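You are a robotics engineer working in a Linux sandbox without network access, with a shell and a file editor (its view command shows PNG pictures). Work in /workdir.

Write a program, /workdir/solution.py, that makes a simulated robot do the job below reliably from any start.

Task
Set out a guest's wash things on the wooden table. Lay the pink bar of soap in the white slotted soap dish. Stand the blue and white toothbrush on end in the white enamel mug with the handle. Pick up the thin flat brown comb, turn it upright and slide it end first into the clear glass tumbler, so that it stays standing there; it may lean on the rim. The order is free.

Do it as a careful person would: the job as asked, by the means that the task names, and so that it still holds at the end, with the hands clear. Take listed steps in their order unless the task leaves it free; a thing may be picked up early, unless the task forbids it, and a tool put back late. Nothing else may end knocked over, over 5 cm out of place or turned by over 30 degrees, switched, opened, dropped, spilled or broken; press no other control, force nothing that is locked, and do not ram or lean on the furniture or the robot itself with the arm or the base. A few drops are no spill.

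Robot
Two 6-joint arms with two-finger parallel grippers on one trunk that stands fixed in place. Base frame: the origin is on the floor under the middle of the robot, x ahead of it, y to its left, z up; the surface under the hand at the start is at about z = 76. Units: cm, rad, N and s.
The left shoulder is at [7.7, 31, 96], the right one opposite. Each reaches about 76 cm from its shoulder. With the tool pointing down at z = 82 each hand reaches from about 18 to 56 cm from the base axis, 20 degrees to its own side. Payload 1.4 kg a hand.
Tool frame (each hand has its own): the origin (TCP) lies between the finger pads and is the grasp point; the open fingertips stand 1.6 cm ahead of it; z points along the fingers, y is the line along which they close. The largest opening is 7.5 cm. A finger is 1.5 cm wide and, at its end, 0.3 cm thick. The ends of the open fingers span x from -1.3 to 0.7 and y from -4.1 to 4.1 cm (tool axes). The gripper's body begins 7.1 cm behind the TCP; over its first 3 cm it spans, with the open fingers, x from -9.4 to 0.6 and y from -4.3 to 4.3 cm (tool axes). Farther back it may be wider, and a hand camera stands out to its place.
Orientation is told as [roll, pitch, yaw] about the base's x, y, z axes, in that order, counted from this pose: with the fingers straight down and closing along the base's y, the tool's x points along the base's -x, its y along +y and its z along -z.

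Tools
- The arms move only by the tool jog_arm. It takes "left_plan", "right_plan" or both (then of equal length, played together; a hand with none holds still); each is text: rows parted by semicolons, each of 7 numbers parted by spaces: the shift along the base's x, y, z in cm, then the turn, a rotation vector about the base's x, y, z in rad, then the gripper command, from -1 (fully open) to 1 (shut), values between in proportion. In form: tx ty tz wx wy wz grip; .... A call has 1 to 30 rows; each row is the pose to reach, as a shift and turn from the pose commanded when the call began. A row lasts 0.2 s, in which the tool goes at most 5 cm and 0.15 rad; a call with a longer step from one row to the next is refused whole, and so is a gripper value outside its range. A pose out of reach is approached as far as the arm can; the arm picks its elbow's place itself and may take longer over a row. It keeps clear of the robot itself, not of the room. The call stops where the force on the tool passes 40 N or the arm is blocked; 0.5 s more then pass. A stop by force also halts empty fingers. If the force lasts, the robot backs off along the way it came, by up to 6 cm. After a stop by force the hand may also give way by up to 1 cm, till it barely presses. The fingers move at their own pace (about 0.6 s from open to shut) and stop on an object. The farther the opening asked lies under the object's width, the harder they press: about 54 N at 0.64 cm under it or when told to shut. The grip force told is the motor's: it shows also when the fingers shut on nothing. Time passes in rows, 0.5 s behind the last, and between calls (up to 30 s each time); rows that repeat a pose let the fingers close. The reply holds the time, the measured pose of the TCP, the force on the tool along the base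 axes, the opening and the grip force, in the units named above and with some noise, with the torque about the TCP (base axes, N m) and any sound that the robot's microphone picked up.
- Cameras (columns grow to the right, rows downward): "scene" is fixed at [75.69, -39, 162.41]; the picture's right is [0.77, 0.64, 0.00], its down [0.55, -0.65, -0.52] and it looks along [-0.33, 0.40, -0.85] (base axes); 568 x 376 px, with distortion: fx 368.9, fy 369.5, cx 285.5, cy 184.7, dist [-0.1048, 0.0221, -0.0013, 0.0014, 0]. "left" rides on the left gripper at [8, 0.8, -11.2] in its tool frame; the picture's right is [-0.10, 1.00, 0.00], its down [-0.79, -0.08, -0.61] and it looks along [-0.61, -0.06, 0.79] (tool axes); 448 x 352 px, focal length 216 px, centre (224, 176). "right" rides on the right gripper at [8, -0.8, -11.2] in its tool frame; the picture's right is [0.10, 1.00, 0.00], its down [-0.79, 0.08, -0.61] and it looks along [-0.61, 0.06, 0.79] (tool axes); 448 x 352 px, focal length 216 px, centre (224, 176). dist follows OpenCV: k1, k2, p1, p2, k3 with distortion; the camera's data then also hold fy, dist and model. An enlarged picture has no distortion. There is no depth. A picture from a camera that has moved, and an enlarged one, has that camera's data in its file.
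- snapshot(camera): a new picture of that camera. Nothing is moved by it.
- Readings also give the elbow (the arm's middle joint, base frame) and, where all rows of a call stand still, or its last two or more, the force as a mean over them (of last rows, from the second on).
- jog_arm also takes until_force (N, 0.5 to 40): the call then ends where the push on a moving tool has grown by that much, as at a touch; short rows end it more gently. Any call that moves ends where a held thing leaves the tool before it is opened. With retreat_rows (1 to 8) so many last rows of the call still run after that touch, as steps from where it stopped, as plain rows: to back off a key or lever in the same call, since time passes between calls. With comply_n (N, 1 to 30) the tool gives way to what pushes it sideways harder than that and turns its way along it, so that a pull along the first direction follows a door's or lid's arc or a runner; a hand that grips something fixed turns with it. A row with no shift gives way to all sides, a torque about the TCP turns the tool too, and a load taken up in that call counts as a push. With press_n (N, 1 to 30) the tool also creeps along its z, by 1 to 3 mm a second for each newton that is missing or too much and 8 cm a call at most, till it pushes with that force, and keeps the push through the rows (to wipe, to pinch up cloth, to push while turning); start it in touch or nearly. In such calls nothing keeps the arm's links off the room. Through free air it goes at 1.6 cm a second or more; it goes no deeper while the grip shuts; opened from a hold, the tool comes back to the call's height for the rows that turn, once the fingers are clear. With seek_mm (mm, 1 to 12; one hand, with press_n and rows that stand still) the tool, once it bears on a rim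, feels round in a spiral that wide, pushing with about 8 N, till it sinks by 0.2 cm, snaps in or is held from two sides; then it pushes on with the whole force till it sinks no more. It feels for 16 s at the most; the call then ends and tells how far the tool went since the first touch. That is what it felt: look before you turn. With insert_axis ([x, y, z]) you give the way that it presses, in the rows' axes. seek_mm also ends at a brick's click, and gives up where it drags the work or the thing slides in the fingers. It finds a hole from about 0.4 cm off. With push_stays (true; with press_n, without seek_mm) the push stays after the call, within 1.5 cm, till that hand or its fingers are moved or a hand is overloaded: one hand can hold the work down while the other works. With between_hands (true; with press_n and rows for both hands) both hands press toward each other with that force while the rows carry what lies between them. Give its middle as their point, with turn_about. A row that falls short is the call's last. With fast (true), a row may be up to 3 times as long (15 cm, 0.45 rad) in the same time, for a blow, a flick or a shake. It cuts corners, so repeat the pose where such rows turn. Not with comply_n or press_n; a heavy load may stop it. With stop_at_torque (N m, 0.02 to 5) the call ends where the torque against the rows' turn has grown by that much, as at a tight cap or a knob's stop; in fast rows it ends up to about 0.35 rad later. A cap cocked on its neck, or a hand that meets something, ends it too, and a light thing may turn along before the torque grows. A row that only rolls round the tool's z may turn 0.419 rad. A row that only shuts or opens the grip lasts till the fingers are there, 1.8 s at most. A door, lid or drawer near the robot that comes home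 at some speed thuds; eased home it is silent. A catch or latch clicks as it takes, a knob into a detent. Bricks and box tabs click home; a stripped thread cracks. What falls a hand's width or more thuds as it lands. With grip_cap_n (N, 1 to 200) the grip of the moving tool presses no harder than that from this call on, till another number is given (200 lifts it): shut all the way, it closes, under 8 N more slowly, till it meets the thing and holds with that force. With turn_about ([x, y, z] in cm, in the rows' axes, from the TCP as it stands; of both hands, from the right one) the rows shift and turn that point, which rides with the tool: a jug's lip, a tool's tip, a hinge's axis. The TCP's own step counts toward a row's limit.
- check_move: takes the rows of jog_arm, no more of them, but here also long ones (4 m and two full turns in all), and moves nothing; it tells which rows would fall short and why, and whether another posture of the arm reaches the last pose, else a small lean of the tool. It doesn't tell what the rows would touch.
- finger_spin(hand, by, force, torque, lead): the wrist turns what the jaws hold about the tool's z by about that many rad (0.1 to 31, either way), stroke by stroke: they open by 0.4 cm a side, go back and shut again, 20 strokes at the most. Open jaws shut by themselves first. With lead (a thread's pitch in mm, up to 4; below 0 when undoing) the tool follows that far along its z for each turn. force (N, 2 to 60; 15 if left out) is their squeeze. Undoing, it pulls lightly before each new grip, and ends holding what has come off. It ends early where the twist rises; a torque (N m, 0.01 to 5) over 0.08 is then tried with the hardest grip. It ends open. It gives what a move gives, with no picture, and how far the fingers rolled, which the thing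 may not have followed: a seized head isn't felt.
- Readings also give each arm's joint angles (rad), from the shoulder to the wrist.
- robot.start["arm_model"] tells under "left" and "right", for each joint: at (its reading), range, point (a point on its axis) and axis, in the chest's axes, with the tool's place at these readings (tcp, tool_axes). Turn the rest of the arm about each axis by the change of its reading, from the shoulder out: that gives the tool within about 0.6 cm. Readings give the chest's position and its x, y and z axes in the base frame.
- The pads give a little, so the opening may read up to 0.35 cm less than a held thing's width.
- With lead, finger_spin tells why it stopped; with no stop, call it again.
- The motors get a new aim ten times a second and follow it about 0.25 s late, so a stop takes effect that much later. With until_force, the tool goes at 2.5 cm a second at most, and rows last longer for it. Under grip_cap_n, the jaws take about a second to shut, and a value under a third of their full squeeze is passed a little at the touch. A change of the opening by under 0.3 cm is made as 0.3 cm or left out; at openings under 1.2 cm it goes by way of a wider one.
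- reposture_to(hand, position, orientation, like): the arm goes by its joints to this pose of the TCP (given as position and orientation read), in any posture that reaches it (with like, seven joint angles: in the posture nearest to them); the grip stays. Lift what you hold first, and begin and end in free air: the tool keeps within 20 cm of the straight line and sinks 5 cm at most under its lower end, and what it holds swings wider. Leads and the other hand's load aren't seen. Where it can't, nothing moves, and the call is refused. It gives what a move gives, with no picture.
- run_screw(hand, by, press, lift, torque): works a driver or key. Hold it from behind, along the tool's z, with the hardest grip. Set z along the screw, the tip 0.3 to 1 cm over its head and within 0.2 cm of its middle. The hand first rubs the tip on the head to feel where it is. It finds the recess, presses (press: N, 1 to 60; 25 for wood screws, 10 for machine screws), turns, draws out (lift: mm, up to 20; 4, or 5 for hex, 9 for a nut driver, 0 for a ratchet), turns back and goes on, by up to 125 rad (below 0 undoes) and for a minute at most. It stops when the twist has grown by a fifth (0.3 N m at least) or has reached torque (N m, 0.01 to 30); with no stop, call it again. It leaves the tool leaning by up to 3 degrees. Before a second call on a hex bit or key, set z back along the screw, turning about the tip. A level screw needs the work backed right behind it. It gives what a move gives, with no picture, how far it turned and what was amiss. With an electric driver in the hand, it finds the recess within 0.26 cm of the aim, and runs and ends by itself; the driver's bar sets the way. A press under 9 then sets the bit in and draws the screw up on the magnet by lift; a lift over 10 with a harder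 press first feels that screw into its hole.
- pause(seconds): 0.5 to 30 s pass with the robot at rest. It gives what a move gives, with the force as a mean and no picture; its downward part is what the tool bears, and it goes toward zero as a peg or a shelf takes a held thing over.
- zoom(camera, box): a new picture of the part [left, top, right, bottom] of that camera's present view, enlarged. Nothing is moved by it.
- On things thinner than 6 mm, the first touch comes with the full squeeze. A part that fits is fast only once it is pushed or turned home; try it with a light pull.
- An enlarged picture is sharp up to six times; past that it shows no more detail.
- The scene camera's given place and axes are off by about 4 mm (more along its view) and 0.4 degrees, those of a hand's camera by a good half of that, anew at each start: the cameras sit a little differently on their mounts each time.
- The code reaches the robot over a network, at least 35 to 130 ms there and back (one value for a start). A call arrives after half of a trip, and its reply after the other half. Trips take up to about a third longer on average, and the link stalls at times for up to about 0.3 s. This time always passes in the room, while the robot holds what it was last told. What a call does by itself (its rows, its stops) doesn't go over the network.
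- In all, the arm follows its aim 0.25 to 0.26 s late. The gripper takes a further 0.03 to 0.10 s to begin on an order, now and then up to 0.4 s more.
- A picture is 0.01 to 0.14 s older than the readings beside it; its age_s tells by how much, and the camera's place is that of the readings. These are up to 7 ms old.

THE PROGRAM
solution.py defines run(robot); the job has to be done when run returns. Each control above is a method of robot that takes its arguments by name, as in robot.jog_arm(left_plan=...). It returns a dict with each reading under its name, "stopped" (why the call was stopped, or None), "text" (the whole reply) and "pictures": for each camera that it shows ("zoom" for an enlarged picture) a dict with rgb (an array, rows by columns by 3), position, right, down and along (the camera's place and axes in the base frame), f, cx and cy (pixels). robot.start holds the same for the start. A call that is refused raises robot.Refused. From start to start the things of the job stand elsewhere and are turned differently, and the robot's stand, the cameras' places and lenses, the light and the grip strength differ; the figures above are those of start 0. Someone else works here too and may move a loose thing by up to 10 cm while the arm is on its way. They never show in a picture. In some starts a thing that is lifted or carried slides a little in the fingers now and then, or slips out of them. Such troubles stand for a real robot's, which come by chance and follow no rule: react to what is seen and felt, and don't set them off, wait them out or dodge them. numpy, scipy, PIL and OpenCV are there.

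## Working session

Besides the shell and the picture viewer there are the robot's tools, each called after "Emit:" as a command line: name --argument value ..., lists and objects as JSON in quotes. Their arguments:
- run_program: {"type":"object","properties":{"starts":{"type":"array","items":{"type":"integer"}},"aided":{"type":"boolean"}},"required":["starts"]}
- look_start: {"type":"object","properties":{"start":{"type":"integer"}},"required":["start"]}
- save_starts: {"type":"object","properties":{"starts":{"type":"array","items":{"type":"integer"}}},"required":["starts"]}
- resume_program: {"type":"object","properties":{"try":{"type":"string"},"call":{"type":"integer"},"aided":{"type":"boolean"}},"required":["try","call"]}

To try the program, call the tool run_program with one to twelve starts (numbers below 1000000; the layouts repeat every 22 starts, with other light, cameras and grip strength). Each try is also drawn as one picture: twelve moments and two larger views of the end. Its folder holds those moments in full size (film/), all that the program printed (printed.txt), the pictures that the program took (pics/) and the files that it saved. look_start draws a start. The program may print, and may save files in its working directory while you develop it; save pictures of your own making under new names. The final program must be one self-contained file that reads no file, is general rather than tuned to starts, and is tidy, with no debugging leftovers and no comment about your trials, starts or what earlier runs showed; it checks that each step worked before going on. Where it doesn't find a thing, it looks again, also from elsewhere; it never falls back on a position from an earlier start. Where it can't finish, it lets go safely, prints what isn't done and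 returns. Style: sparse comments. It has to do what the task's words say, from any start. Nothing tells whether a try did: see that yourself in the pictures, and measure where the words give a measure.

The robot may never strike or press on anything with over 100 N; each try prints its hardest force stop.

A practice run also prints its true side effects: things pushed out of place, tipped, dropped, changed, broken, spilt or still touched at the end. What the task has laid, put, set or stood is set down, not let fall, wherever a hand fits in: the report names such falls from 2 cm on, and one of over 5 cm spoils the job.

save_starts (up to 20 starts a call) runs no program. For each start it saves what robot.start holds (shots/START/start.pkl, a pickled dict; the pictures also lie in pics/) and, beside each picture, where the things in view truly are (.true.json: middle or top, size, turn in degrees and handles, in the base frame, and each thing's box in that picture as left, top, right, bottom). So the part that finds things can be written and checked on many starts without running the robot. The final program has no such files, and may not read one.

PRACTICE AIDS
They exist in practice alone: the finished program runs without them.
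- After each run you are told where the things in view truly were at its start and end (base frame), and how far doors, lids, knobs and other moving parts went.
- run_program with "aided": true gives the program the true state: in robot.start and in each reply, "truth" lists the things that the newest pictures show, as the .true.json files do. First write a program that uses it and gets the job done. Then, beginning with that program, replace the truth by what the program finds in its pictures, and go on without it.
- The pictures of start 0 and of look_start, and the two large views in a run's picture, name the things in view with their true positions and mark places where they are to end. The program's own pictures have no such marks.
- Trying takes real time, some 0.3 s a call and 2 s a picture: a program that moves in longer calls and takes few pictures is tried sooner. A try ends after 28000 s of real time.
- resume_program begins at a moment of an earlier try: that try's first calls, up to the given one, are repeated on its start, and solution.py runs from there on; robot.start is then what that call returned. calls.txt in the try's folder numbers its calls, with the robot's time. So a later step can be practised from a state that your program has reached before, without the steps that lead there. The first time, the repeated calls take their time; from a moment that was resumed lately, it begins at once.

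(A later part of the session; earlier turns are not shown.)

```bash
cd /workdir && python3 dev/sm.py runs/033_start2* | cut -c1-150
```

```text
033_start211 T65 
   soap 2.1l T79 T75 H46 C66 
   toot 1.3r T85 T84 H54 H29 L21(1.38) L12(-1.41) C33 
   comb 1.3l T49 T52 H36 H37 C28 w C18 w C22 w C21 w C26 R29 R75 R44
033_start212 T72 
   soap 2.4l T68 T55 H38 C55 
   toot 1.2r T82 T80 H43 H46 L43(0.00) C48 
   comb 1.4l T55 T54 H33 H29 C23 w C21 w C23 w C19 w C24 R24 R64 R38
033_start213 T71 
   soap 6.4l T78 T55 H31(-0.1,0.2,9°) w H30 C56 
   toot 4.3r T79 T79 H60 H25 L19(1.48) L22(0.30) C37 
   comb 1.3l T56 T56 H38 H39 C33 R33 R68 R45
033_start214 T78 
   soap 1.9l T73 T64 H38 C65 
   toot 2.8r>table T78 T75 H46 
   toot 1.5r T78 T81 « row 10 (right hand): the held thing left the tool» 
   toot 2.6r>table T84 T84 H53 
   toot 1.3r T79 T82 H62 H47 L45(-0.19) C56 
   comb 3.7l T48 T45 H46 w H40 H45 C35 R37 R68 R51
033_start215 T70 
   soap 3.7l T76 T58 H42(0.7,0.2,11°) C62 
   toot 3.3r>table T82 T77 H63 
   toot 1.5r T81 T82 H53 H40 L34(-0.10) C44 
   comb 1.2l T57 T53 H41 H41 C39 R24 R69 R39
033_start216 T85 
   soap 4.5l T04 T00 «the soap is not where it was.» T83 
   soap 4.7l T70 T63 H58 C51 
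   toot 2.8r T82 T80 « row 8 (right hand): the held thing left the tool» 
   toot 4.1r T80 T79 H58 H31 L15(2.67) C35 
   comb 1.6l T63 T58 H48 H47 C55 R39 R68 R50
033_start217 T77 
   soap 3.3l T67 T49 H49 C55 
   toot 4.1r T83 T79 H51 H40 L42(-0.18) C42 
   comb 1.0l T46 T41 H42 H39 C23 w C17 w C30 w C25 R23 R68 R29
033_start218 T78 
   soap 2.8l T11 T02 «the soap is not where it was.» T76 
   soap 2.2r T69 T70 H29 C34 w C50 
   toot 1.4r T84 T81 H59 H36 L35(-0.05) C39 
   comb 1.7l T56 T55 « row 8 (left hand): the held thing left the tool» 
   comb 1.9r T57 T58 H44 H41(1.4,-0.4,1°) C40 R51 R41 R36
033_start219 T80 
   soap 2.1l T85 T83 H54 C65 
   toot 1.4r T82 T82 H59 H38 L38(-0.01) C37 
   comb 1.5l T54 T57 H34 H28 C29 R44 R70 R32
033_start220 T76 
   soap 2.5l T76 T64 H30 C61 
   toot 1.7r T81 T83 H48 H23 L21(0.07) C36 
   comb 1.5l T61 T59 H49 H45 C45 R39 R80 R27
033_start221 T75 
   soap 2.0l T78 T74 H34 C66 
   toot 2.0r T80 T79 H69 H46(-0.0,0.4,13°) L42(0.02) C40 
   comb 1.5l T60 T57 H40 H42 C52 R41 R77 R49
```

```bash
cd /workdir && cat build.sh && wc -l src/*.py && cat src/h_job.py
```

```text
#!/bin/bash
cd /workdir
if [ "$1" = final ]; then cat src/*.py > solution.py; else cat src/*.py dev/hook.py $1 > solution.py; fi
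python -m py_compile solution.py && wc -l solution.py; rm -rf __pycache__; df -h /workdir | tail -1
  180 src/a_geom.py
  245 src/b_view.py
  192 src/c_find.py
  167 src/d_fit.py
  106 src/d_world.py
  175 src/e_arm.py
  210 src/f_plan.py
   94 src/g_eyes.py
  412 src/h_job.py
 1781 total

# ---------------------------------------------------------------- the job

SURVEY = [(25, 22, 101, -10, 0), (33, 12, 97, -95, -5), (50, 14, 98, -20, 22), (42, 22, 97, 65, 12)]
LOOKOUTS = grid([24, 42, 58], [-8, 14, -30, 34], [TABLE + 2])
GAPS = {"soap": (5.0, 5.55), "toothbrush": (0.45, 1.7), "comb": (3.4, 4.3)}
HELD = {"soap": 0.22, "toothbrush": 0.36, "comb": 0.32}
SURE = {"soap": 0.42, "toothbrush": 0.3, "comb": 0.3}
LYING = {"soap": 0.4, "toothbrush": 0.42, "comb": 0.3}
SQUEEZES = {"soap": 30, "toothbrush": 45, "comb": 30}
GUARD = 18


def apart(name, a, b):
    """How far the ends of a thing move between two of its poses."""
    ends = grid([-0.5, 0.5], [0], [0]) * SIZES[name] * (PATTERNS[name].period > 0)
    turns = [np.eye(4)] + [HALF_TURN] * (PATTERNS[name].period == np.pi)
    return min(norm(apply(a, ends) - apply(b @ t, ends)).max() for t in turns)


def aligned(where, like):
    return where if where[:3, 0] @ like[:3, 0] > 0 else where @ HALF_TURN


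def seated(name, where, home):
    """Whether a thing in this pose rests on the floor of its home."""
    floor = TABLE + FLOORS[HOMES[name]]
    if name == "soap":
        x, y = (inverse(home) @ where)[:2, 3]
        return abs(x) < 2.1 and abs(y) < 1.6 and where[2, 3] < floor + SOAP[2] / 2 + 0.7 and where[2, 2] > 0.95
    foot = (where @ shift(-SIZES[name][0] / 2))[:3, 3]
    return norm(foot[:2] - home[:2, 3]) < 4.8 and foot[2] < floor + 1.2 and where[2, 0] > 0.62


class Job:
    def __init__(self, robot):
        self.rig = Rig(robot)
        self.eyes, self.world, self.arms = Eyes(self.rig), self.rig.world, self.rig.arms
        self.things, self.done = self.world.things, set()

    def park(self, *arms):
        for arm in arms:
            if norm(arm.q - PARK) > 0.15:
                arm.opening = FULL_GAP
                arm.travel(PARK)

    def locate(self, name, looks, radius=None):
        """Update a thing's place from the looks, within the radius of its last place or anywhere."""
        looks, before = [look for look in looks if look], self.things.get(name)
        if not looks:
            return False
        taken = [self.things[home][:2, 3] for home in FLOORS if name in FLOORS and home != name and home in self.things]
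        score, place = search(name, looks, before[:2, 3] if radius else None, radius, taken)
        where = resting(name, place)
        same = before is not None and apart(name, where, before) < 1.0
        if score < PATTERNS[name].least * (0.65 if same else 1.0):
            return False
        if HOMES.get(name) in self.things:
            offsets = norm((apply(where, BALLS[name][0]) - self.things[HOMES[name]][:3, 3])[:, :2])
            if name != "soap" and offsets.min() < 3.5:
                return False
            if name == "soap" and self.beside_dish(where, 0.8):
                where = fit(name, looks, raised(where, 1.0), raised(where, 1.0), np.repeat([1.2, 0.25], 3))[1]
            elif name == "soap":
                where = fit_on_table(name, looks[:2], where)[1]
        self.things[name] = aligned(where, before) if same else where
        return True

    def spot(self, name):
        """Look for a thing with the scene camera, near its last place and then on the whole table."""
        self.park(*self.arms)
        last = self.things.get(name)
        if last is not None and self.locate(name, [self.eyes.scene(surroundings(last, 16, SIZES[name][2]))], 22):
            return True
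        return self.locate(name, [self.eyes.whole_table()])

    def hunt(self, name):
        """Look for a thing with the hands' cameras, all over the table."""
        looks, last = [self.eyes.whole_table()], self.things.get(name)
        points = LOOKOUTS if last is None else np.r_[[last[:3, 3]], LOOKOUTS[np.argsort(norm(LOOKOUTS - last[:3, 3]))]]
        for point in points:
            looks.append(self.eyes.watch(point, self.arms))
            self.park(*self.arms)
            if looks[-1] and (self.locate(name, looks[-1:]) or self.locate(name, looks)):
                return
        raise Hopeless(f"the {name} was not found")

    def find(self, name):
        if not self.spot(name):
            self.hunt(name)

    def survey(self):
        self.park(*self.arms)
        looks = [self.eyes.whole_table()]
        for name in ("comb", "tumbler"):
            self.locate(name, looks)
        self.eyes.grain = GrainMap([self.eyes.bare(view) for view in looks[0].views])
        self.things.clear()
        for arm in self.arms:
            arm.opening = FULL_GAP
            for x, y, z, yaw, lean in SURVEY:
                aim = turn("z", np.radians(yaw) * arm.side) @ turn("y", -np.radians(lean)) @ DOWN
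                with reported():
                    arm.travel(solve(arm.side, shift(x, y * arm.side, z) @ aim)[0])
                    arm.rest()
                    looks.append(self.eyes.hand(arm))
            self.park(arm)
        looks = [look for look in looks if look]
        for name in SIZES:
            if not self.locate(name, looks):
                with reported():
                    self.find(name)
        self.world.carve(looks)

    def choose(self, name):
        for margin, awkward in ((1.0, False), (2.5, False), (2.5, True), (4.0, True)):
            self.world.update(margin)
            found = plan(self.rig, name, {arm: pick_options(arm, name, awkward) for arm in self.arms})
            if found:
                return found[0]
            if name == "soap" and margin > 2 and (margin > 3 or self.beside_dish(self.things[name], 3.8)):
                self.push_clear(name)
        raise Hopeless(f"there is no way to take the {name} to the {HOMES[name]}")

    def beside_dish(self, soap, within):
        return self.world.distance_to("dish", apply(soap, BALLS["soap"][0])).min() < within

    def push_clear(self, name):
        """Where it can be done, slide a thing into the open; the attempt then has to begin anew."""
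        options = [option for arm in self.arms for option in pushes(arm, name)]
        if options:
            _, arm, start, end = min(options, key=lambda option: option[0])
            self.park(self.rig.other(arm))
            arm.opening = 0.0
            arm.travel(arm.calibration.joints(raised(start, APPROACH))[0])
            arm.settle(raised(start, APPROACH), 0.3, 2)
            arm.line(start, step=1.0, until_force=GUARD)
            arm.settle(start, 0.2, 2)
            arm.line(end, step=0.7, until_force=GUARD)
            arm.line(between(end, start, 6)[0], raised(end, APPROACH))
            raise Trouble(f"the {name} had to be pushed into the open first")

    def still_there(self, name, arm):
        """Look at a thing under the hand again; tells whether it lies where it was thought to lie."""
        before = self.things[name]
        looks = [self.eyes.hand(arm)]
        score, where = fit_on_table(name, looks, before)
        if score < LYING[name]:
            score, where = fit_on_table(name, [self.eyes.scene(surroundings(before, 12, 3))], before)
        if score < LYING[name]:
            raise Trouble(f"the {name} is not where it was")
        self.things[name] = where
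        return apart(name, where, before) < 1.3

    def approach(self, name):
        """Bring an open hand to just above a thing, following it if it is moved; gives the way and the grasp."""
        for _ in range(4):
            way = self.choose(name)
            arm = way.arm
            self.park(self.rig.other(arm))
            arm.opening = OPENINGS[name]
            grip = inverse(aligned(self.things[name], way.frame)) @ way.frame @ way.grip
            above = raised(way.frame @ way.grip, APPROACH)
            arm.travel(arm.calibration.joints(above)[0])
            arm.settle(above, 0.4, 1)
            if self.still_there(name, arm):
                target = aligned(self.things[name], way.frame) @ grip
                low = raised(target, SIZES[name][2] + 1.0)
                arm.line(raised(target, APPROACH - 1.0), low, step=2.0)
                arm.settle(low, 0.2, 2)
                if self.still_there(name, arm):
                    return way, aligned(self.things[name], way.frame) @ grip
                arm.line(raised(target, APPROACH))
        raise Trouble(f"the {name} does not lie still")

    @staticmethod
    def touch_down(arm, target):
        """Lower the fingertips until the table holds them up."""
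        arm.line(raised(target, 0.5), step=1.0)
        arm.settle(raised(target, 0.5), rounds=3)
        for depth in (1.0, 0.5, 0.5, 0.5, 0.5):
            height = arm.tool[2, 3]
            arm.send([raised(arm.aim, -depth * share) for share in (0.5, 1, 1)])
            if depth < 1.0 and height - arm.tool[2, 3] < 0.15:
                break

    @staticmethod
    def holds(arm):
        return arm.load is not None and arm.opening == 0 and arm.gap > GAPS[arm.load[0]][0]

    def pick(self, name):
        way, target = self.approach(name)
        arm = way.arm
        if name == "soap":
            arm.line(target, step=1.0, until_force=GUARD)
            arm.settle(target, rounds=2)
        else:
            self.touch_down(arm, target)
        arm.set_fingers(0.0, grip_cap_n=SQUEEZES[name])
        arm.load = name, inverse(way.grip)
        where = self.things.pop(name)
        if not GAPS[name][0] < arm.gap < GAPS[name][1]:
            arm.set_fingers(OPENINGS[name])
            raise Trouble(f"the fingers did not close cleanly on the {name}")
        out = max(PLATFORM[0][0, 3] + PLATFORM[1][0] / 2 + 2.5 - apply(where, BALLS[name][0])[:, 0].min(), 0.0)
        arm.line(raised(target, 1.3), shift(out, 0, 1.3) @ target, shift(out, 0, APPROACH) @ target)
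        return way

    def choose_held(self, arm, aside=False):
        name = arm.load[0]
        found = [] if aside else plan(self.rig, name, held_options(arm))
        found = found or ways(arm, name, held_options(arm)[arm], free_spots(self.world, name, arm.tool), None)
        if not found:
            raise Trouble(f"there is no place to set the {name} down")
        return found[0]

    def inspect(self, arm, home):
        """See where the home stands now and how the load sits in the fingers."""
        name, held = arm.load
        points = apply(arm.tool @ held, BALLS[name][0])
        region = np.r_[points + 5, points - 5, surroundings(self.things[home], 12, 0) if home else points]
        looks = [self.eyes.hand(arm), self.eyes.scene(region)]
        found = not home or any(self.locate(home, [look], 19) for look in looks[name != "soap":])
        score, seen = fit_in_hand(name, looks, arm.tool, held)
        hidden = name != "soap" and looks[1].views[0].shows(points[:len(points) // 2]).mean() < 0.5
        if not found or score < HELD[name] or (home and hidden):
            other = self.rig.other(arm)
            middle = points.mean(0) if found else self.things[home][:3, 3]
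            looks.append(self.eyes.watch((middle + self.things.get(home, arm.tool)[:3, 3]) / 2, [other], 0.75))
            self.park(other)
            found = found or self.locate(home, looks[2:], 19) or self.locate(home, looks[1:], 19)
            score, seen = fit_in_hand(name, looks, arm.tool, held)
        if not self.holds(arm):
            raise Trouble(f"the {name} has slipped out")
        if score > 0.7 * HELD[name]:
            arm.load = name, pose(seen[:3, 3], held[:3, :3]) if name == "soap" else seen
        elif home:
            raise Unsure(f"it is not clear how the {name} sits in the fingers")
        if not found:
            raise Unsure(f"the {home} is no longer seen")

    def carry(self, name, way):
        """Bring the load above its place, planning anew if the place moves or the load slides; gives the way."""
        arm = way.arm
        for _ in range(5):
            hover = descent(self.world, name, way.home, way.rest)[0] @ way.grip
            arm.travel(arm.calibration.joints(hover)[0])
            arm.settle(hover, 0.4, 1)
            before = self.things.get(way.home)
            self.inspect(arm, way.home)
            moved = np.eye(4) if before is None else aligned(self.things[way.home], before) @ inverse(before)
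            now = way._replace(grip=inverse(arm.load[1]), rest=moved @ way.rest)
            change = difference(now.rest @ now.grip, way.rest @ way.grip)
            if norm(change[:3]) < 1.3 and norm(change[3:]) < 0.1:
                return now
            way = self.choose_held(arm)
        raise Trouble(f"the {name} could not be brought to rest above its place")

    def has_entered(self, arm, home):
        """False if a long load is seen to have swung or slid so that it misses the mouth of its home."""
        name, held = arm.load
        if home not in ("mug", "tumbler"):
            return True
        looks = [self.eyes.hand(arm), self.eyes.scene(surroundings(self.things[home], 11, SIZES[name][0]))]
        score, seen = fit_in_hand(name, looks, arm.tool, held)
        axis = apply(arm.tool @ seen, grid(np.linspace(-0.5, 0.5, 30) * SIZES[name][0], [0], [0]))
        mouth = axis[abs(axis[:, 2] - TABLE - SIZES[home][2] + 1.0) < 1.0]
        if score < HELD[name] or (norm(mouth[:, :2] - self.things[home][:2, 3]) < SIZES[home][0] / 2).any():
            return True
        arm.load = name, seen
        return False

    def set_down(self, name, way):
        arm, target = way.arm, way.rest @ way.grip
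        _, ready, entered = (where @ way.grip for where in descent(self.world, name, way.home, way.rest))
        arm.line(ready)
        arm.settle(ready, 0.2, 2)
        if way.home:
            before = self.things[way.home]
            self.locate(way.home, [self.eyes.scene(surroundings(before, 14, SIZES[way.home][2]))], 19)
            if apart(way.home, self.things[way.home], before) > 1.5:
                raise Trouble(f"the {way.home} was moved")
        with suppress(Stopped):
            arm.line(entered, target, step=1.0, until_force=GUARD)
            arm.settle(target, 0.2, 1)
        if self.holds(arm) and (norm((arm.tool - target)[:3, 3]) > 1.6 or not self.has_entered(arm, way.home)):
            arm.line(entered if arm.tool[2, 3] < entered[2, 3] else ready, raised(ready, 1.0))
            raise Trouble(f"the {name} did not go down into its place")
        self.release(arm, way.home, target)

    def release(self, arm, home, target):
        """Let go and withdraw. A toothbrush that topples against a finger would be dragged along and is stood anew."""
        (name, held), arm.load = arm.load, None
        for retry in (True, True, False):
            self.things[name] = arm.tool @ held
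            arm.set_fingers(RELEASES[name])
            if home != "mug" or not retry:
                break
            looks = [self.eyes.hand(arm), self.eyes.scene(surroundings(self.things[home], 11, SIZES[name][0]))]
            score, aside = fit_let_go(name, looks, self.things[name])
            if score < 0.5 * HELD[name] or abs(aside) < 0.9:
                break
            rim = self.things[name] @ shift(SIZES[home][2] - SIZES[name][0] / 2)
            target = rim @ turn("y", 0.05) @ turn("z", -0.045 * np.sign(aside)) @ inverse(rim) @ target
            arm.set_fingers(0.0)
            arm.settle(target, 0.15, 3)
        arm.line(*withdrawal(name, home, target))

    def confirm(self, name, close=None, likely=False):
        """Whether the thing is seen to rest in its home; a weaker match will do where that is likely anyway."""
        home = HOMES[name]
        scene = self.eyes.scene(surroundings(self.things[home], 10, SIZES[name][0]))
        for slope in (0.7, 0.2, None):
            looks = [look for look in (scene, close) if look]
            if name == "soap" or close:
                self.locate(home, looks, 14)
                score, where = fit_in_home(name, looks, self.things[home])
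                expected = name in self.things and norm((where - self.things[name])[:3, 3]) < 1.2
                needed = SURE[name] * (0.73 if likely or expected else 1.0)
                if score > needed and seated(name, where, self.things[home]):
                    self.things[name] = where
                    return True
            if slope:
                self.park(*self.arms)
                close = self.eyes.watch(raised(self.things[home], SIZES[home][2] / 2)[:3, 3], self.arms, slope)
        return False

    def recover(self):
        """Empty the hands that have lost their load, and lift them clear."""
        for arm in self.arms:
            arm.rest()
            arm.shunned.append(arm.tool)
            if norm(arm.q - PARK) < 0.15 or self.holds(arm):
                continue
            if arm.load:
                name, where = arm.load[0], arm.tool @ arm.load[1]
                self.things[name], arm.load = resting(name, (*where[:2, 3], np.arctan2(where[1, 0], where[0, 0]))), None
                arm.set_fingers(max(arm.opening, 2.5, arm.gap + 1.2 * (arm.opening == 0)))
            with suppress(Trouble):
                arm.line(raised(arm.tool @ shift(z=-3.0), 3.0))

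    def attempt(self, name):
        """One go at taking a thing home; tells whether it is there."""
        holder = next((arm for arm in self.arms if arm.load), None)
        if holder:
            way = self.choose_held(holder)
        else:
            self.find(HOMES[name])
            spotted = self.spot(name)
            maybe_home = not spotted or seated(name, self.things[name], self.things[HOMES[name]])
            if maybe_home and self.confirm(name, likely=True):
                return True
            if not spotted:
                self.hunt(name)
            way = self.pick(name)
        way = self.carry(name, way)
        self.set_down(name, way)
        return bool(way.home) and self.confirm(name, self.eyes.hand(way.arm))

    def let_go(self):
        """Lay down whatever is still held."""
        for arm in self.arms:
            for _ in range(3):
                if arm.load:
                    with reported(self.recover):
                        name, way = arm.load[0], self.choose_held(arm, aside=True)
                        arm.travel(arm.calibration.joints(raised(way.rest @ way.grip, APPROACH))[0])
                        self.set_down(name, way)

    def deliver(self, name):
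        for _ in range(8):
            with reported(self.recover) as outcome:
                if self.attempt(name):
                    self.done.add(name)
                    break
            if isinstance(outcome.trouble, Hopeless):
                break
            if isinstance(outcome.trouble, Unsure):
                self.let_go()
        self.let_go()

    def review(self):
        """With the hands out of the way, see that what was done still holds."""
        for name in sorted(self.done):
            self.park(*self.arms)
            where = self.things[name]
            look = self.eyes.scene(surroundings(where, 10, SIZES[name][0]))
            score = fit(name, [look], where, where, np.repeat([0.25, 0.03], 3))[0]
            if score < 0.7 * SURE[name] and not self.confirm(name):
                self.done.discard(name)

    def run(self):
        with reported():
            self.survey()
            for _ in range(2):
                for name in HOMES:
                    if name not in self.done:
                        self.deliver(name)
                with reported(self.recover):
                    self.review()
                if len(self.done) == len(HOMES):
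                    break
        for arm in self.arms:
            with reported():
                self.park(arm)
        for name, home in HOMES.items():
            print(f"The {name} is in the {home}." if name in self.done
                  else f"Not done: the {name} was not seen in the {home}.")


def run(robot):
    Job(robot).run()
```

```bash
cd /workdir && cat src/a_geom.py src/b_view.py
```

```text
"""Lay the soap in its dish, stand the toothbrush in the mug and the comb in the tumbler.

The scene camera maps the table. Hand pictures are matched to the wood grain of that map, which
calibrates the arms. Lengths are in cm, poses are 4 x 4 matrices in the frame of the map.
"""
import copy
import re
from collections import namedtuple
from contextlib import suppress

import cv2
import numpy as np
from scipy import ndimage, optimize
from scipy.sparse import csgraph
from scipy.spatial.transform import Rotation

TABLE = 76.0
SIDES = {"left": 1.0, "right": -1.0}
UP = np.array([0.0, 0.0, 1.0])
DOWN = np.diag([-1.0, 1.0, -1.0, 1.0])
FULL_GAP = 7.5

JOINT_LOW = np.array([-2.583, -1.536, 0.035, -1.536, 0.035, -2.059])
JOINT_HIGH = np.array([3.019, 2.059, 3.054, 1.536, 3.107, 2.059])
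UPPER_ARM, FOREARM, ELBOW_BEND, WRIST_LINK = 26.4, np.hypot(24.5, 6.0), np.arctan2(6.0, 24.5), 7.4
WRIST_TO_TCP = np.array([4.4, 0.0, 16.63])
LINK_BALLS, HAND_END = 17, 71
FINGER_TIP = np.array([[0.6, 0.0, 1.55], [-0.7, 0.0, 1.55]])


class Trouble(Exception):
    """A step did not work out."""


class Stopped(Trouble):
    """A move ended early."""


class Unsure(Trouble):
    """The cameras do not show enough to go on with the load."""


class Hopeless(Trouble):
    """Trying the same step again would not help."""


class reported:
    """Prints a trouble or a failed computation instead of passing it on, and then runs the remedy."""

    def __init__(self, remedy=None):
        self.remedy, self.trouble = remedy, None

    def __enter__(self):
        return self

    def __exit__(self, kind, error, trace):
        if not isinstance(error, (Trouble, ValueError, cv2.error)):
            return False
        print(f"Trouble: {error}.")
        self.trouble = error
        if self.remedy:
            with suppress(Trouble):
                self.remedy()
        return True


# ---------------------------------------------------------------- geometry

def pose(position=(0.0, 0.0, 0.0), rotation=np.eye(3)):
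    position, rotation = np.asarray(position, float), np.asarray(rotation, float)
    out = np.zeros(np.broadcast_shapes(position.shape[:-1], rotation.shape[:-2]) + (4, 4))
    out[..., :3, :3], out[..., :3, 3], out[..., 3, 3] = rotation, position, 1.0
    return out


def shift(x=0.0, y=0.0, z=0.0):
    return pose(np.stack(np.broadcast_arrays(x, y, z), -1))


def turn(axis, angle):
    angle = np.asarray(angle, float)
    vectors = angle.reshape(-1, 1) * np.eye(3)["xyz".index(axis)]
    return pose(rotation=Rotation.from_rotvec(vectors).as_matrix().reshape(angle.shape + (3, 3)))


def inverse(t):
    r = np.swapaxes(t[..., :3, :3], -1, -2)
    return pose(-(r @ t[..., :3, 3:])[..., 0], r)


def apply(t, points):
    return points @ np.swapaxes(t[..., :3, :3], -1, -2) + t[..., None, :3, 3]


def from_vector(v):
    return pose(v[..., :3], Rotation.from_rotvec(v[..., 3:]).as_matrix())


def difference(a, b):
    """Shift and turn, about the fixed axes, that lead from pose b to pose a."""
    r = a[..., :3, :3] @ np.swapaxes(b[..., :3, :3], -1, -2)
    return np.concatenate([a[..., :3, 3] - b[..., :3, 3], Rotation.from_matrix(r).as_rotvec()], -1)


def displaced(t, v):
    return pose(t[:3, 3] + v[..., :3], Rotation.from_rotvec(v[..., 3:]).as_matrix() @ t[:3, :3])


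def between(a, b, count):
    return displaced(a, np.linspace(0, 1, count + 1)[1:, None] * difference(b, a))


def grid(*axes):
    return np.stack(np.meshgrid(*axes, indexing="ij"), -1).reshape(-1, len(axes)).astype(float)


def norm(v):
    return np.linalg.norm(v, axis=-1)


# ---------------------------------------------------------------- kinematics

def chain(side, q):
    """Tool pose and the balls (centres, radii) that cover the links."""
    sin, cos = (lambda a: np.sin(a)[..., None]), (lambda a: np.cos(a)[..., None])
    swing, bend, roll = -side * q[..., 0], side * (q[..., 4] - np.pi / 2), -side * q[..., 5]
    out = cos(swing) * [1, 0, 0] + sin(swing) * [0, 1, 0]
    across = np.cross(UP, out)
    slope = q[..., 1] + q[..., 2]
    pitch = slope - np.pi / 2 + q[..., 3]
    shoulder = np.array([6.0, 30.0 * side, 96.0]) + 2.0 * out
    elbow = shoulder + UPPER_ARM * (sin(q[..., 1]) * out + cos(q[..., 1]) * UP)
    wrist = elbow + FOREARM * (sin(slope - ELBOW_BEND) * out + cos(slope - ELBOW_BEND) * UP)
    link, inward = cos(pitch) * out - sin(pitch) * UP, -sin(pitch) * out - cos(pitch) * UP
    centre = wrist + WRIST_LINK * link
    z = cos(bend) * link + sin(bend) * across
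    x = cos(roll) * inward + sin(roll) * np.cross(z, inward)
    rotation = np.stack([x, np.cross(z, x), z], -1)
    knee = wrist - 21.0 * (sin(slope) * out + cos(slope) * UP)
    balls = [(shoulder - 7.0 * UP - 2.0 * out, 4.5)]
    balls += [(shoulder + (elbow - shoulder) * t, 4.6) for t in np.linspace(0, 1, 6)]
    balls += [(knee + (wrist - knee) * t, 4.3) for t in np.linspace(0, 1, 6)]
    balls += [(centre - 4.5 * inward, 4.3), (centre, 3.7), (centre + 3.5 * z, 3.2), (centre + 6.5 * z, 3.2)]
    return (pose(centre + rotation @ WRIST_TO_TCP, rotation),
            np.stack([b[0] for b in balls], -2), np.array([b[1] for b in balls]))


def solve(side, tool):
    """Joint angles for a tool pose, and the room (rad) that is left to the nearest limit."""
    x, y, z = (tool[..., :3, i] for i in range(3))
    centre = tool[..., :3, 3] - tool[..., :3, :3] @ WRIST_TO_TCP - [6.0, 30.0 * side, 96.0]
    swing = np.arctan2(centre[..., 1], centre[..., 0])
    c, s = np.cos(swing), np.sin(swing)
    pitch = np.arctan2(-z[..., 2], z[..., 0] * c + z[..., 1] * s)
    bend = np.arcsin(np.clip(z[..., 1] * c - z[..., 0] * s, -1, 1))
    reach = norm(centre[..., :2]) - 2.0 - WRIST_LINK * np.cos(pitch)
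    rise = centre[..., 2] + WRIST_LINK * np.sin(pitch)
    fold = np.arccos(np.clip((reach ** 2 + rise ** 2 - UPPER_ARM ** 2 - FOREARM ** 2)
                             / (2 * UPPER_ARM * FOREARM), -1, 1))
    lift = np.arctan2(reach, rise) - np.arctan2(FOREARM * np.sin(fold), UPPER_ARM + FOREARM * np.cos(fold))
    inward = np.stack([-np.sin(pitch) * c, -np.sin(pitch) * s, -np.cos(pitch)], -1)
    roll = np.arctan2(-(inward * y).sum(-1), (inward * x).sum(-1))
    q = np.stack([-side * swing, lift, fold + ELBOW_BEND, pitch - lift - fold - ELBOW_BEND + np.pi / 2,
                  np.pi / 2 + side * bend, -side * roll], -1)
    room = np.minimum(q - JOINT_LOW, JOINT_HIGH - q).min(-1)
    return q, np.minimum(room, 0.6 * (fold - 0.2))


def hand_balls(gap):
    """Balls (centres, radii) in the tool frame that cover the fingers, the gripper and its camera."""
    finger = [(0.3, 1.15, 0.35), (-0.4, 1.15, 0.35), (0.2, 0.2, 0.45), (-1.1, 0.2, 0.45), (0.1, -1.0, 0.55),
              (-1.0, -1.0, 0.55), (-2.1, -1.0, 0.55), (-0.1, -2.4, 0.8), (-1.6, -2.4, 0.8), (-3.1, -2.4, 0.8),
              (-0.4, -4.2, 1.15), (-2.4, -4.2, 1.15), (-4.4, -4.2, 1.15), (-0.4, -6.2, 1.6), (-3.0, -6.2, 1.6),
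              (-5.6, -6.0, 1.6), (-8.2, -6.7, 1.6)]
    balls = [(x, s * (gap / 2 + 0.8 * r - 0.12), z, r) for x, z, r in finger for s in (-1, 1)]
    balls += [(x, y, -8.2, 1.7) for x in (-8.2, -5.7, -3.1, -0.6) for y in (-3.3, -1.1, 1.1, 3.3)]
    balls += [(8.7, 0.0, -12.1, 2.2), (5.4, 0.0, -12.3, 1.4), (2.7, 0.0, -12.3, 1.4), (0.0, 0.0, -12.3, 1.4)]
    balls = np.array(balls)
    return balls[:, :3], balls[:, 3]


# ---------------------------------------------------------------- pictures

def blur(image, sigma):
    return cv2.GaussianBlur(image, (0, 0), sigma)


def disc(size):
    return cv2.getStructuringElement(cv2.MORPH_ELLIPSE, (size, size))


def ramp(value, low, high):
    return np.clip((value - low) / (high - low), 0.0, 1.0)


def wood_mask(rgb):
    r, g, b = cv2.split(blur(rgb, 1.2) + 2.0)
    hue = (g - b) / np.maximum(r - b, 1.0)
    return ((r - b) / r > 0.25) & (hue > 0.28) & (hue < 0.78) & (r > 25)


def grain_of(rgb):
    """Log brightness, with a good part of the white glare taken out."""
    return np.log(np.maximum(rgb @ np.float32([0.6, 0.4, -0.5]), 0.0) + 8.0)


class View:
    """A picture, the pose of its camera, the pixels that the robot does not hide and how far each one sees."""

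    def __init__(self, picture):
        self.rgb = np.asarray(picture["rgb"], np.float32)
        axes = np.stack([picture["right"], picture["down"], picture["along"]], 1)
        self.camera = pose(picture["position"], Rotation.from_matrix(axes).as_matrix())
        self.focal = np.array([picture["f"], picture.get("fy", picture["f"])])
        self.centre = np.array([picture["cx"], picture["cy"]]) - 0.5
        self.radial = picture.get("dist", (0.0, 0.0))[:2]
        self.size = np.array(self.rgb.shape[1::-1])
        self.clear = np.ones(self.rgb.shape[:2], np.float32)
        self.sight = 999 * self.clear

    def project(self, points):
        d = (points - self.camera[:3, 3]) @ self.camera[:3, :3]
        xy = d[..., :2] / np.maximum(d[..., 2:], 1e-2)
        if any(self.radial):
            r2 = np.minimum((xy ** 2).sum(-1, keepdims=True), 1.5)
            xy = xy * (1 + self.radial[0] * r2 + self.radial[1] * r2 ** 2)
        return np.where(d[..., 2:] > 0.5, np.clip(self.centre + self.focal * xy, -9e3, 9e3), -9e3), d[..., 2]

    def sample(self, image, points):
        uv = self.project(points)[0].astype(np.float32)
        return cv2.remap(image, uv, None, cv2.INTER_LINEAR)

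    def shows(self, points):
        """Which of the points lie in the picture and not behind an arm."""
        return self.sample(self.sight, points[None])[0] > np.abs(self.project(points)[1])

    def hide(self, centres, radii):
        d = (centres - self.camera[:3, 3]) @ self.camera[:3, :3]
        ahead = (norm(d) > radii + 1.5) & (d[:, 2] > 0)
        d, radii, rays = d[ahead].astype(np.float32), radii[ahead], self.rays(2)
        hit = (rays / norm(rays)[..., None]) @ d.T > np.sqrt(norm(d) ** 2 - (1.08 * radii) ** 2)
        hidden = cv2.dilate(hit.any(-1).astype(np.uint8), disc(3))
        sight = np.where(hit & (radii > 1.65), d[:, 2], np.float32(999)).min(-1, initial=999)
        self.clear = self.clear * (1 - cv2.resize(hidden, tuple(self.size), interpolation=cv2.INTER_NEAREST))
        self.sight = np.minimum(self.sight, cv2.resize(sight, tuple(self.size), interpolation=cv2.INTER_NEAREST))

    def rays(self, step, pad=0):
        u, v = np.meshgrid(*[(np.arange(-pad, n // step + pad) + 0.5) * step - 0.5 for n in self.size])
        return np.dstack([(u - self.centre[0]) / self.focal[0], (v - self.centre[1]) / self.focal[1],
                          np.ones_like(u)]).astype(np.float32)


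class Area:
    """A level rectangle of square cells; rows run along x and columns along y."""

    def __init__(self, low, high, cell):
        self.low, self.cell = np.array(low, float), cell
        self.shape = tuple(np.ceil((np.array(high) - self.low) / cell).astype(int))

    def points(self, z):
        xy = np.stack(np.indices(self.shape), -1) * self.cell + self.low
        return np.dstack([xy, np.full(self.shape, z)])

    def pixels(self, points):
        return ((points[..., :2] - self.low) / self.cell)[..., ::-1].astype(np.float32)

    def flatten(self, views, z):
        """The views laid onto the plane at height z, and how sharply (0 to 1) they show each cell."""
        total, weight, sharp = np.zeros(self.shape + (3,), np.float32), *np.zeros((2,) + self.shape, np.float32)
        row, column = np.indices(self.shape, np.float32)
        for view in views:
            plane = inverse(view.camera)[:3] @ [[0, self.cell, self.low[0]], [self.cell, 0, self.low[1]],
                                                [0, 0, z], [0, 0, 1]]
            lens = np.array([[view.focal[0], 0, view.centre[0]], [0, view.focal[1], view.centre[1]], [0, 0, 1]])
            inner = cv2.distanceTransform(np.pad(view.clear, 1).astype(np.uint8), cv2.DIST_L2, 3)[1:-1, 1:-1]
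            seen = cv2.warpPerspective(np.dstack([view.rgb, ramp(inner, 1, 20)]), lens @ plane, self.shape[::-1],
                                       flags=cv2.INTER_LINEAR | cv2.WARP_INVERSE_MAP)
            a, b, c = plane[2].astype(np.float32)
            depth = a * column + b * row + c
            cover = seen[..., 3] * (depth > 2)
            detail = float(view.focal[0] * max(view.camera[2, 3] - z, 0)) / np.maximum(depth, 2) ** 2
            total += seen[..., :3] * cover[..., None]
            weight += cover
            sharp = np.maximum(sharp, ramp(detail, 1.5, 5.5) * (cover > 0.02))
        return total / np.maximum(weight, 1e-6)[..., None], sharp


WORK_LOW, WORK_HIGH = (8.0, -62.0), (90.0, 60.0)


# ---------------------------------------------------------------- camera pose from the wood grain

def band_pass(image, mask, fine, coarse):
    mask = mask.astype(np.float32)

    def mean(values, sigma):
        return blur(values * mask, sigma) / (blur(mask, sigma) + 1e-4)

    detail = (mean(image, fine) - mean(image, coarse)) * mask
    power = mean(detail ** 2, 2 * coarse)
    return detail / np.sqrt(power + 0.5 * (power * mask).sum() / (mask.sum() + 1) + 1e-9)


def shrink(image, mask, step):
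    size = (image.shape[1] // step, image.shape[0] // step)
    weight = cv2.resize(mask, size, interpolation=cv2.INTER_AREA)
    return cv2.resize(image * mask, size, interpolation=cv2.INTER_AREA) / np.maximum(weight, 1e-3), weight > 0.7


def bare_wood(rgb, seen, size):
    mask = cv2.morphologyEx((wood_mask(rgb) & seen).astype(np.uint8), cv2.MORPH_OPEN, disc(2 * size - 1))
    return cv2.erode(mask, disc(size)).astype(np.float32)


class GrainMap:
    def __init__(self, views):
        self.area = Area(WORK_LOW, WORK_HIGH, 0.1)
        rgb, seen = self.area.flatten(views, TABLE)
        mask = bare_wood(rgb, seen > 0, 5)
        layers = np.dstack([grain_of(rgb) * mask, mask])
        self.levels = {step: blur(layers, 0.75 * step) for step in (1, 2, 4)}

    def render(self, camera, rays, step):
        d = rays @ camera[:3, :3].T.astype(np.float32)
        depth = (TABLE - camera[2, 3]) / np.minimum(d[..., 2], -0.05)
        seen = cv2.remap(self.levels[step], self.area.pixels(camera[:3, 3] + depth[..., None] * d), None,
                         cv2.INTER_LINEAR)
        return seen[..., 0] / np.maximum(seen[..., 1], 1e-3), (seen[..., 1] > 0.7) & (d[..., 2] < -0.3), depth

    def align(self, view, grain, mask, camera, step, rounds, doubt):
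        """Gauss-Newton steps on the camera's pose; gives the pose, the match and its uncertainty."""
        image, mask = shrink(grain, mask, step)
        rays, fine = view.rays(step), {4: 0.9, 2: 1.0, 1: 1.2}[step]
        prior = np.diag(1 / (doubt * np.repeat([1.5, 0.07], 3)) ** 2)
        for _ in range(rounds):
            model, covered, depth = self.render(camera, rays, step)
            both = mask & covered
            use = cv2.erode(both.astype(np.uint8), disc(3), borderValue=0) > 0
            if use.sum() * step ** 2 < 5000:
                return camera, 0.0, np.inf
            seen, model = (band_pass(i, both, fine, 4 * fine) for i in (image, model))
            gy, gx = (g[use] * view.focal[0] / step for g in np.gradient(model))
            ray, seen, model = rays[use], seen[use], model[use]
            match = float(seen @ model / np.sqrt((seen @ seen) * (model @ model) + 1e-9))
            normal = np.stack([gx, gy, -gx * ray[:, 0] - gy * ray[:, 1]], 1) * max(match, 0.5)
            jacobian = np.hstack([normal / depth[use][:, None], np.cross(ray, normal)]).astype(float)
            error = seen - model * max(match, 0.5)
            weight = 1 / (1 + error ** 2)
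            weight /= np.mean(weight * error ** 2) * 12 * fine ** 2
            moved = difference(inverse(view.camera) @ camera, np.eye(4))
            hessian = (jacobian.T * weight) @ jacobian + prior
            change = 1.3 * np.linalg.solve(hessian, (jacobian.T * weight) @ error - prior @ moved)
            camera = camera @ from_vector(change)
            if norm(change[:3]) < 0.006 * step and norm(change[3:]) < 0.0003 * step:
                break
        return camera, match, np.sqrt(np.trace(np.linalg.inv(hessian)[:3, :3]))

    def register(self, view, span):
        """The real pose of a camera that is turned by up to span degrees from view.camera, or None."""
        grain, mask = grain_of(view.rgb), bare_wood(view.rgb, view.clear > 0, 3)
        image, used = shrink(grain, mask, 4)
        image, pad = band_pass(image, used, 0.9, 3.5), 24
        used[::2, 1::2] = used[1::2, ::2] = False
        if used.sum() < 200:
            return None
        model, covered, _ = self.render(view.camera, view.rays(4, pad), 4)
        model = np.dstack([band_pass(model, covered, 0.9, 3.5), covered.astype(np.float32)])
        tilts = np.arange(-span, span + 0.1)
        turns = np.radians(grid(tilts, tilts, 1.75 * np.arange(-(span // 2.5), span // 2.5 + 0.1)))
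        rays, seen, scores = view.rays(4)[used], image[used], []
        for part in np.array_split(turns, len(turns) // 400 + 1):
            d = rays @ Rotation.from_rotvec(-part).as_matrix().astype(np.float32)
            uv = d[..., :2] / d[..., 2:] * view.focal / 4 + (view.centre + 0.5) / 4 + pad - 0.5
            value, cover = cv2.split(cv2.remap(model, uv.astype(np.float32), None, cv2.INTER_LINEAR))
            scores.append(value @ seen * np.sqrt(cover.mean(1) / ((value ** 2).sum(1) * (cover @ seen ** 2) + 1e-6)))
        scores, found = np.concatenate(scores), []
        for _ in range(4):
            best = turns[np.argmax(scores)]
            found.append(self.align(view, grain, mask, view.camera @ from_vector(np.r_[0, 0, 0, best]), 4, 12, 1.0))
            scores[norm(turns - best) < 0.05] = -1
        guesses = [(max(found, key=lambda f: f[1])[0], 1.0),
                   (self.align(view, grain, mask, view.camera, 4, 8, 0.1)[0], 0.2)]
        found = [self.align(view, grain, mask, self.align(view, grain, mask, camera, 2, 12, doubt)[0], 1, 6, 1.0)
                 for camera, doubt in guesses]
        camera, match, spread = max(found, key=lambda f: f[1])
        return camera if match > 0.42 and spread < 0.25 else None


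class Calibration:
    """Joint offsets, the map's offset from the base frame and the hand camera's mounting error."""

    SPREAD = np.repeat([0.012, 0.045, 0.7, 0.01, 0.17, 0.004], 3)
    NOISE = np.repeat([0.12, 0.005], 3)

    def __init__(self, side):
        self.side, self.samples = side, []
        self.set(np.zeros(18))

    def set(self, values):
        middle = shift(40.0, 0.0, TABLE)
        self.values, self.offsets = values, values[:6]
        self.frame = middle @ from_vector(values[6:12]) @ inverse(middle)
        self.mount = from_vector(values[12:])

    def tool(self, q):
        return self.frame @ chain(self.side, q + self.offsets)[0]

    def joints(self, tool):
        q, room = solve(self.side, inverse(self.frame) @ tool)
        q = q - self.offsets
        return q, np.minimum(room, np.minimum(q - JOINT_LOW, JOINT_HIGH - q).min(-1))

    def add(self, q, seen):
        """Refit with one more tool pose as seen by the hand camera; the newest counts most."""
        self.samples.append((q, seen))
        angles, poses = (np.array(column) for column in zip(*self.samples))
        weight = np.r_[np.ones(len(angles) - 1), 2.5][:, None]

        def misfit(values):
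            self.set(values)
            error = difference(poses, self.tool(angles) @ self.mount) / self.NOISE
            return np.r_[(weight * error / (1 + (error / 3) ** 2) ** 0.25).ravel(), values / self.SPREAD]

        self.set(optimize.least_squares(misfit, self.values, x_scale=self.SPREAD).x)
```

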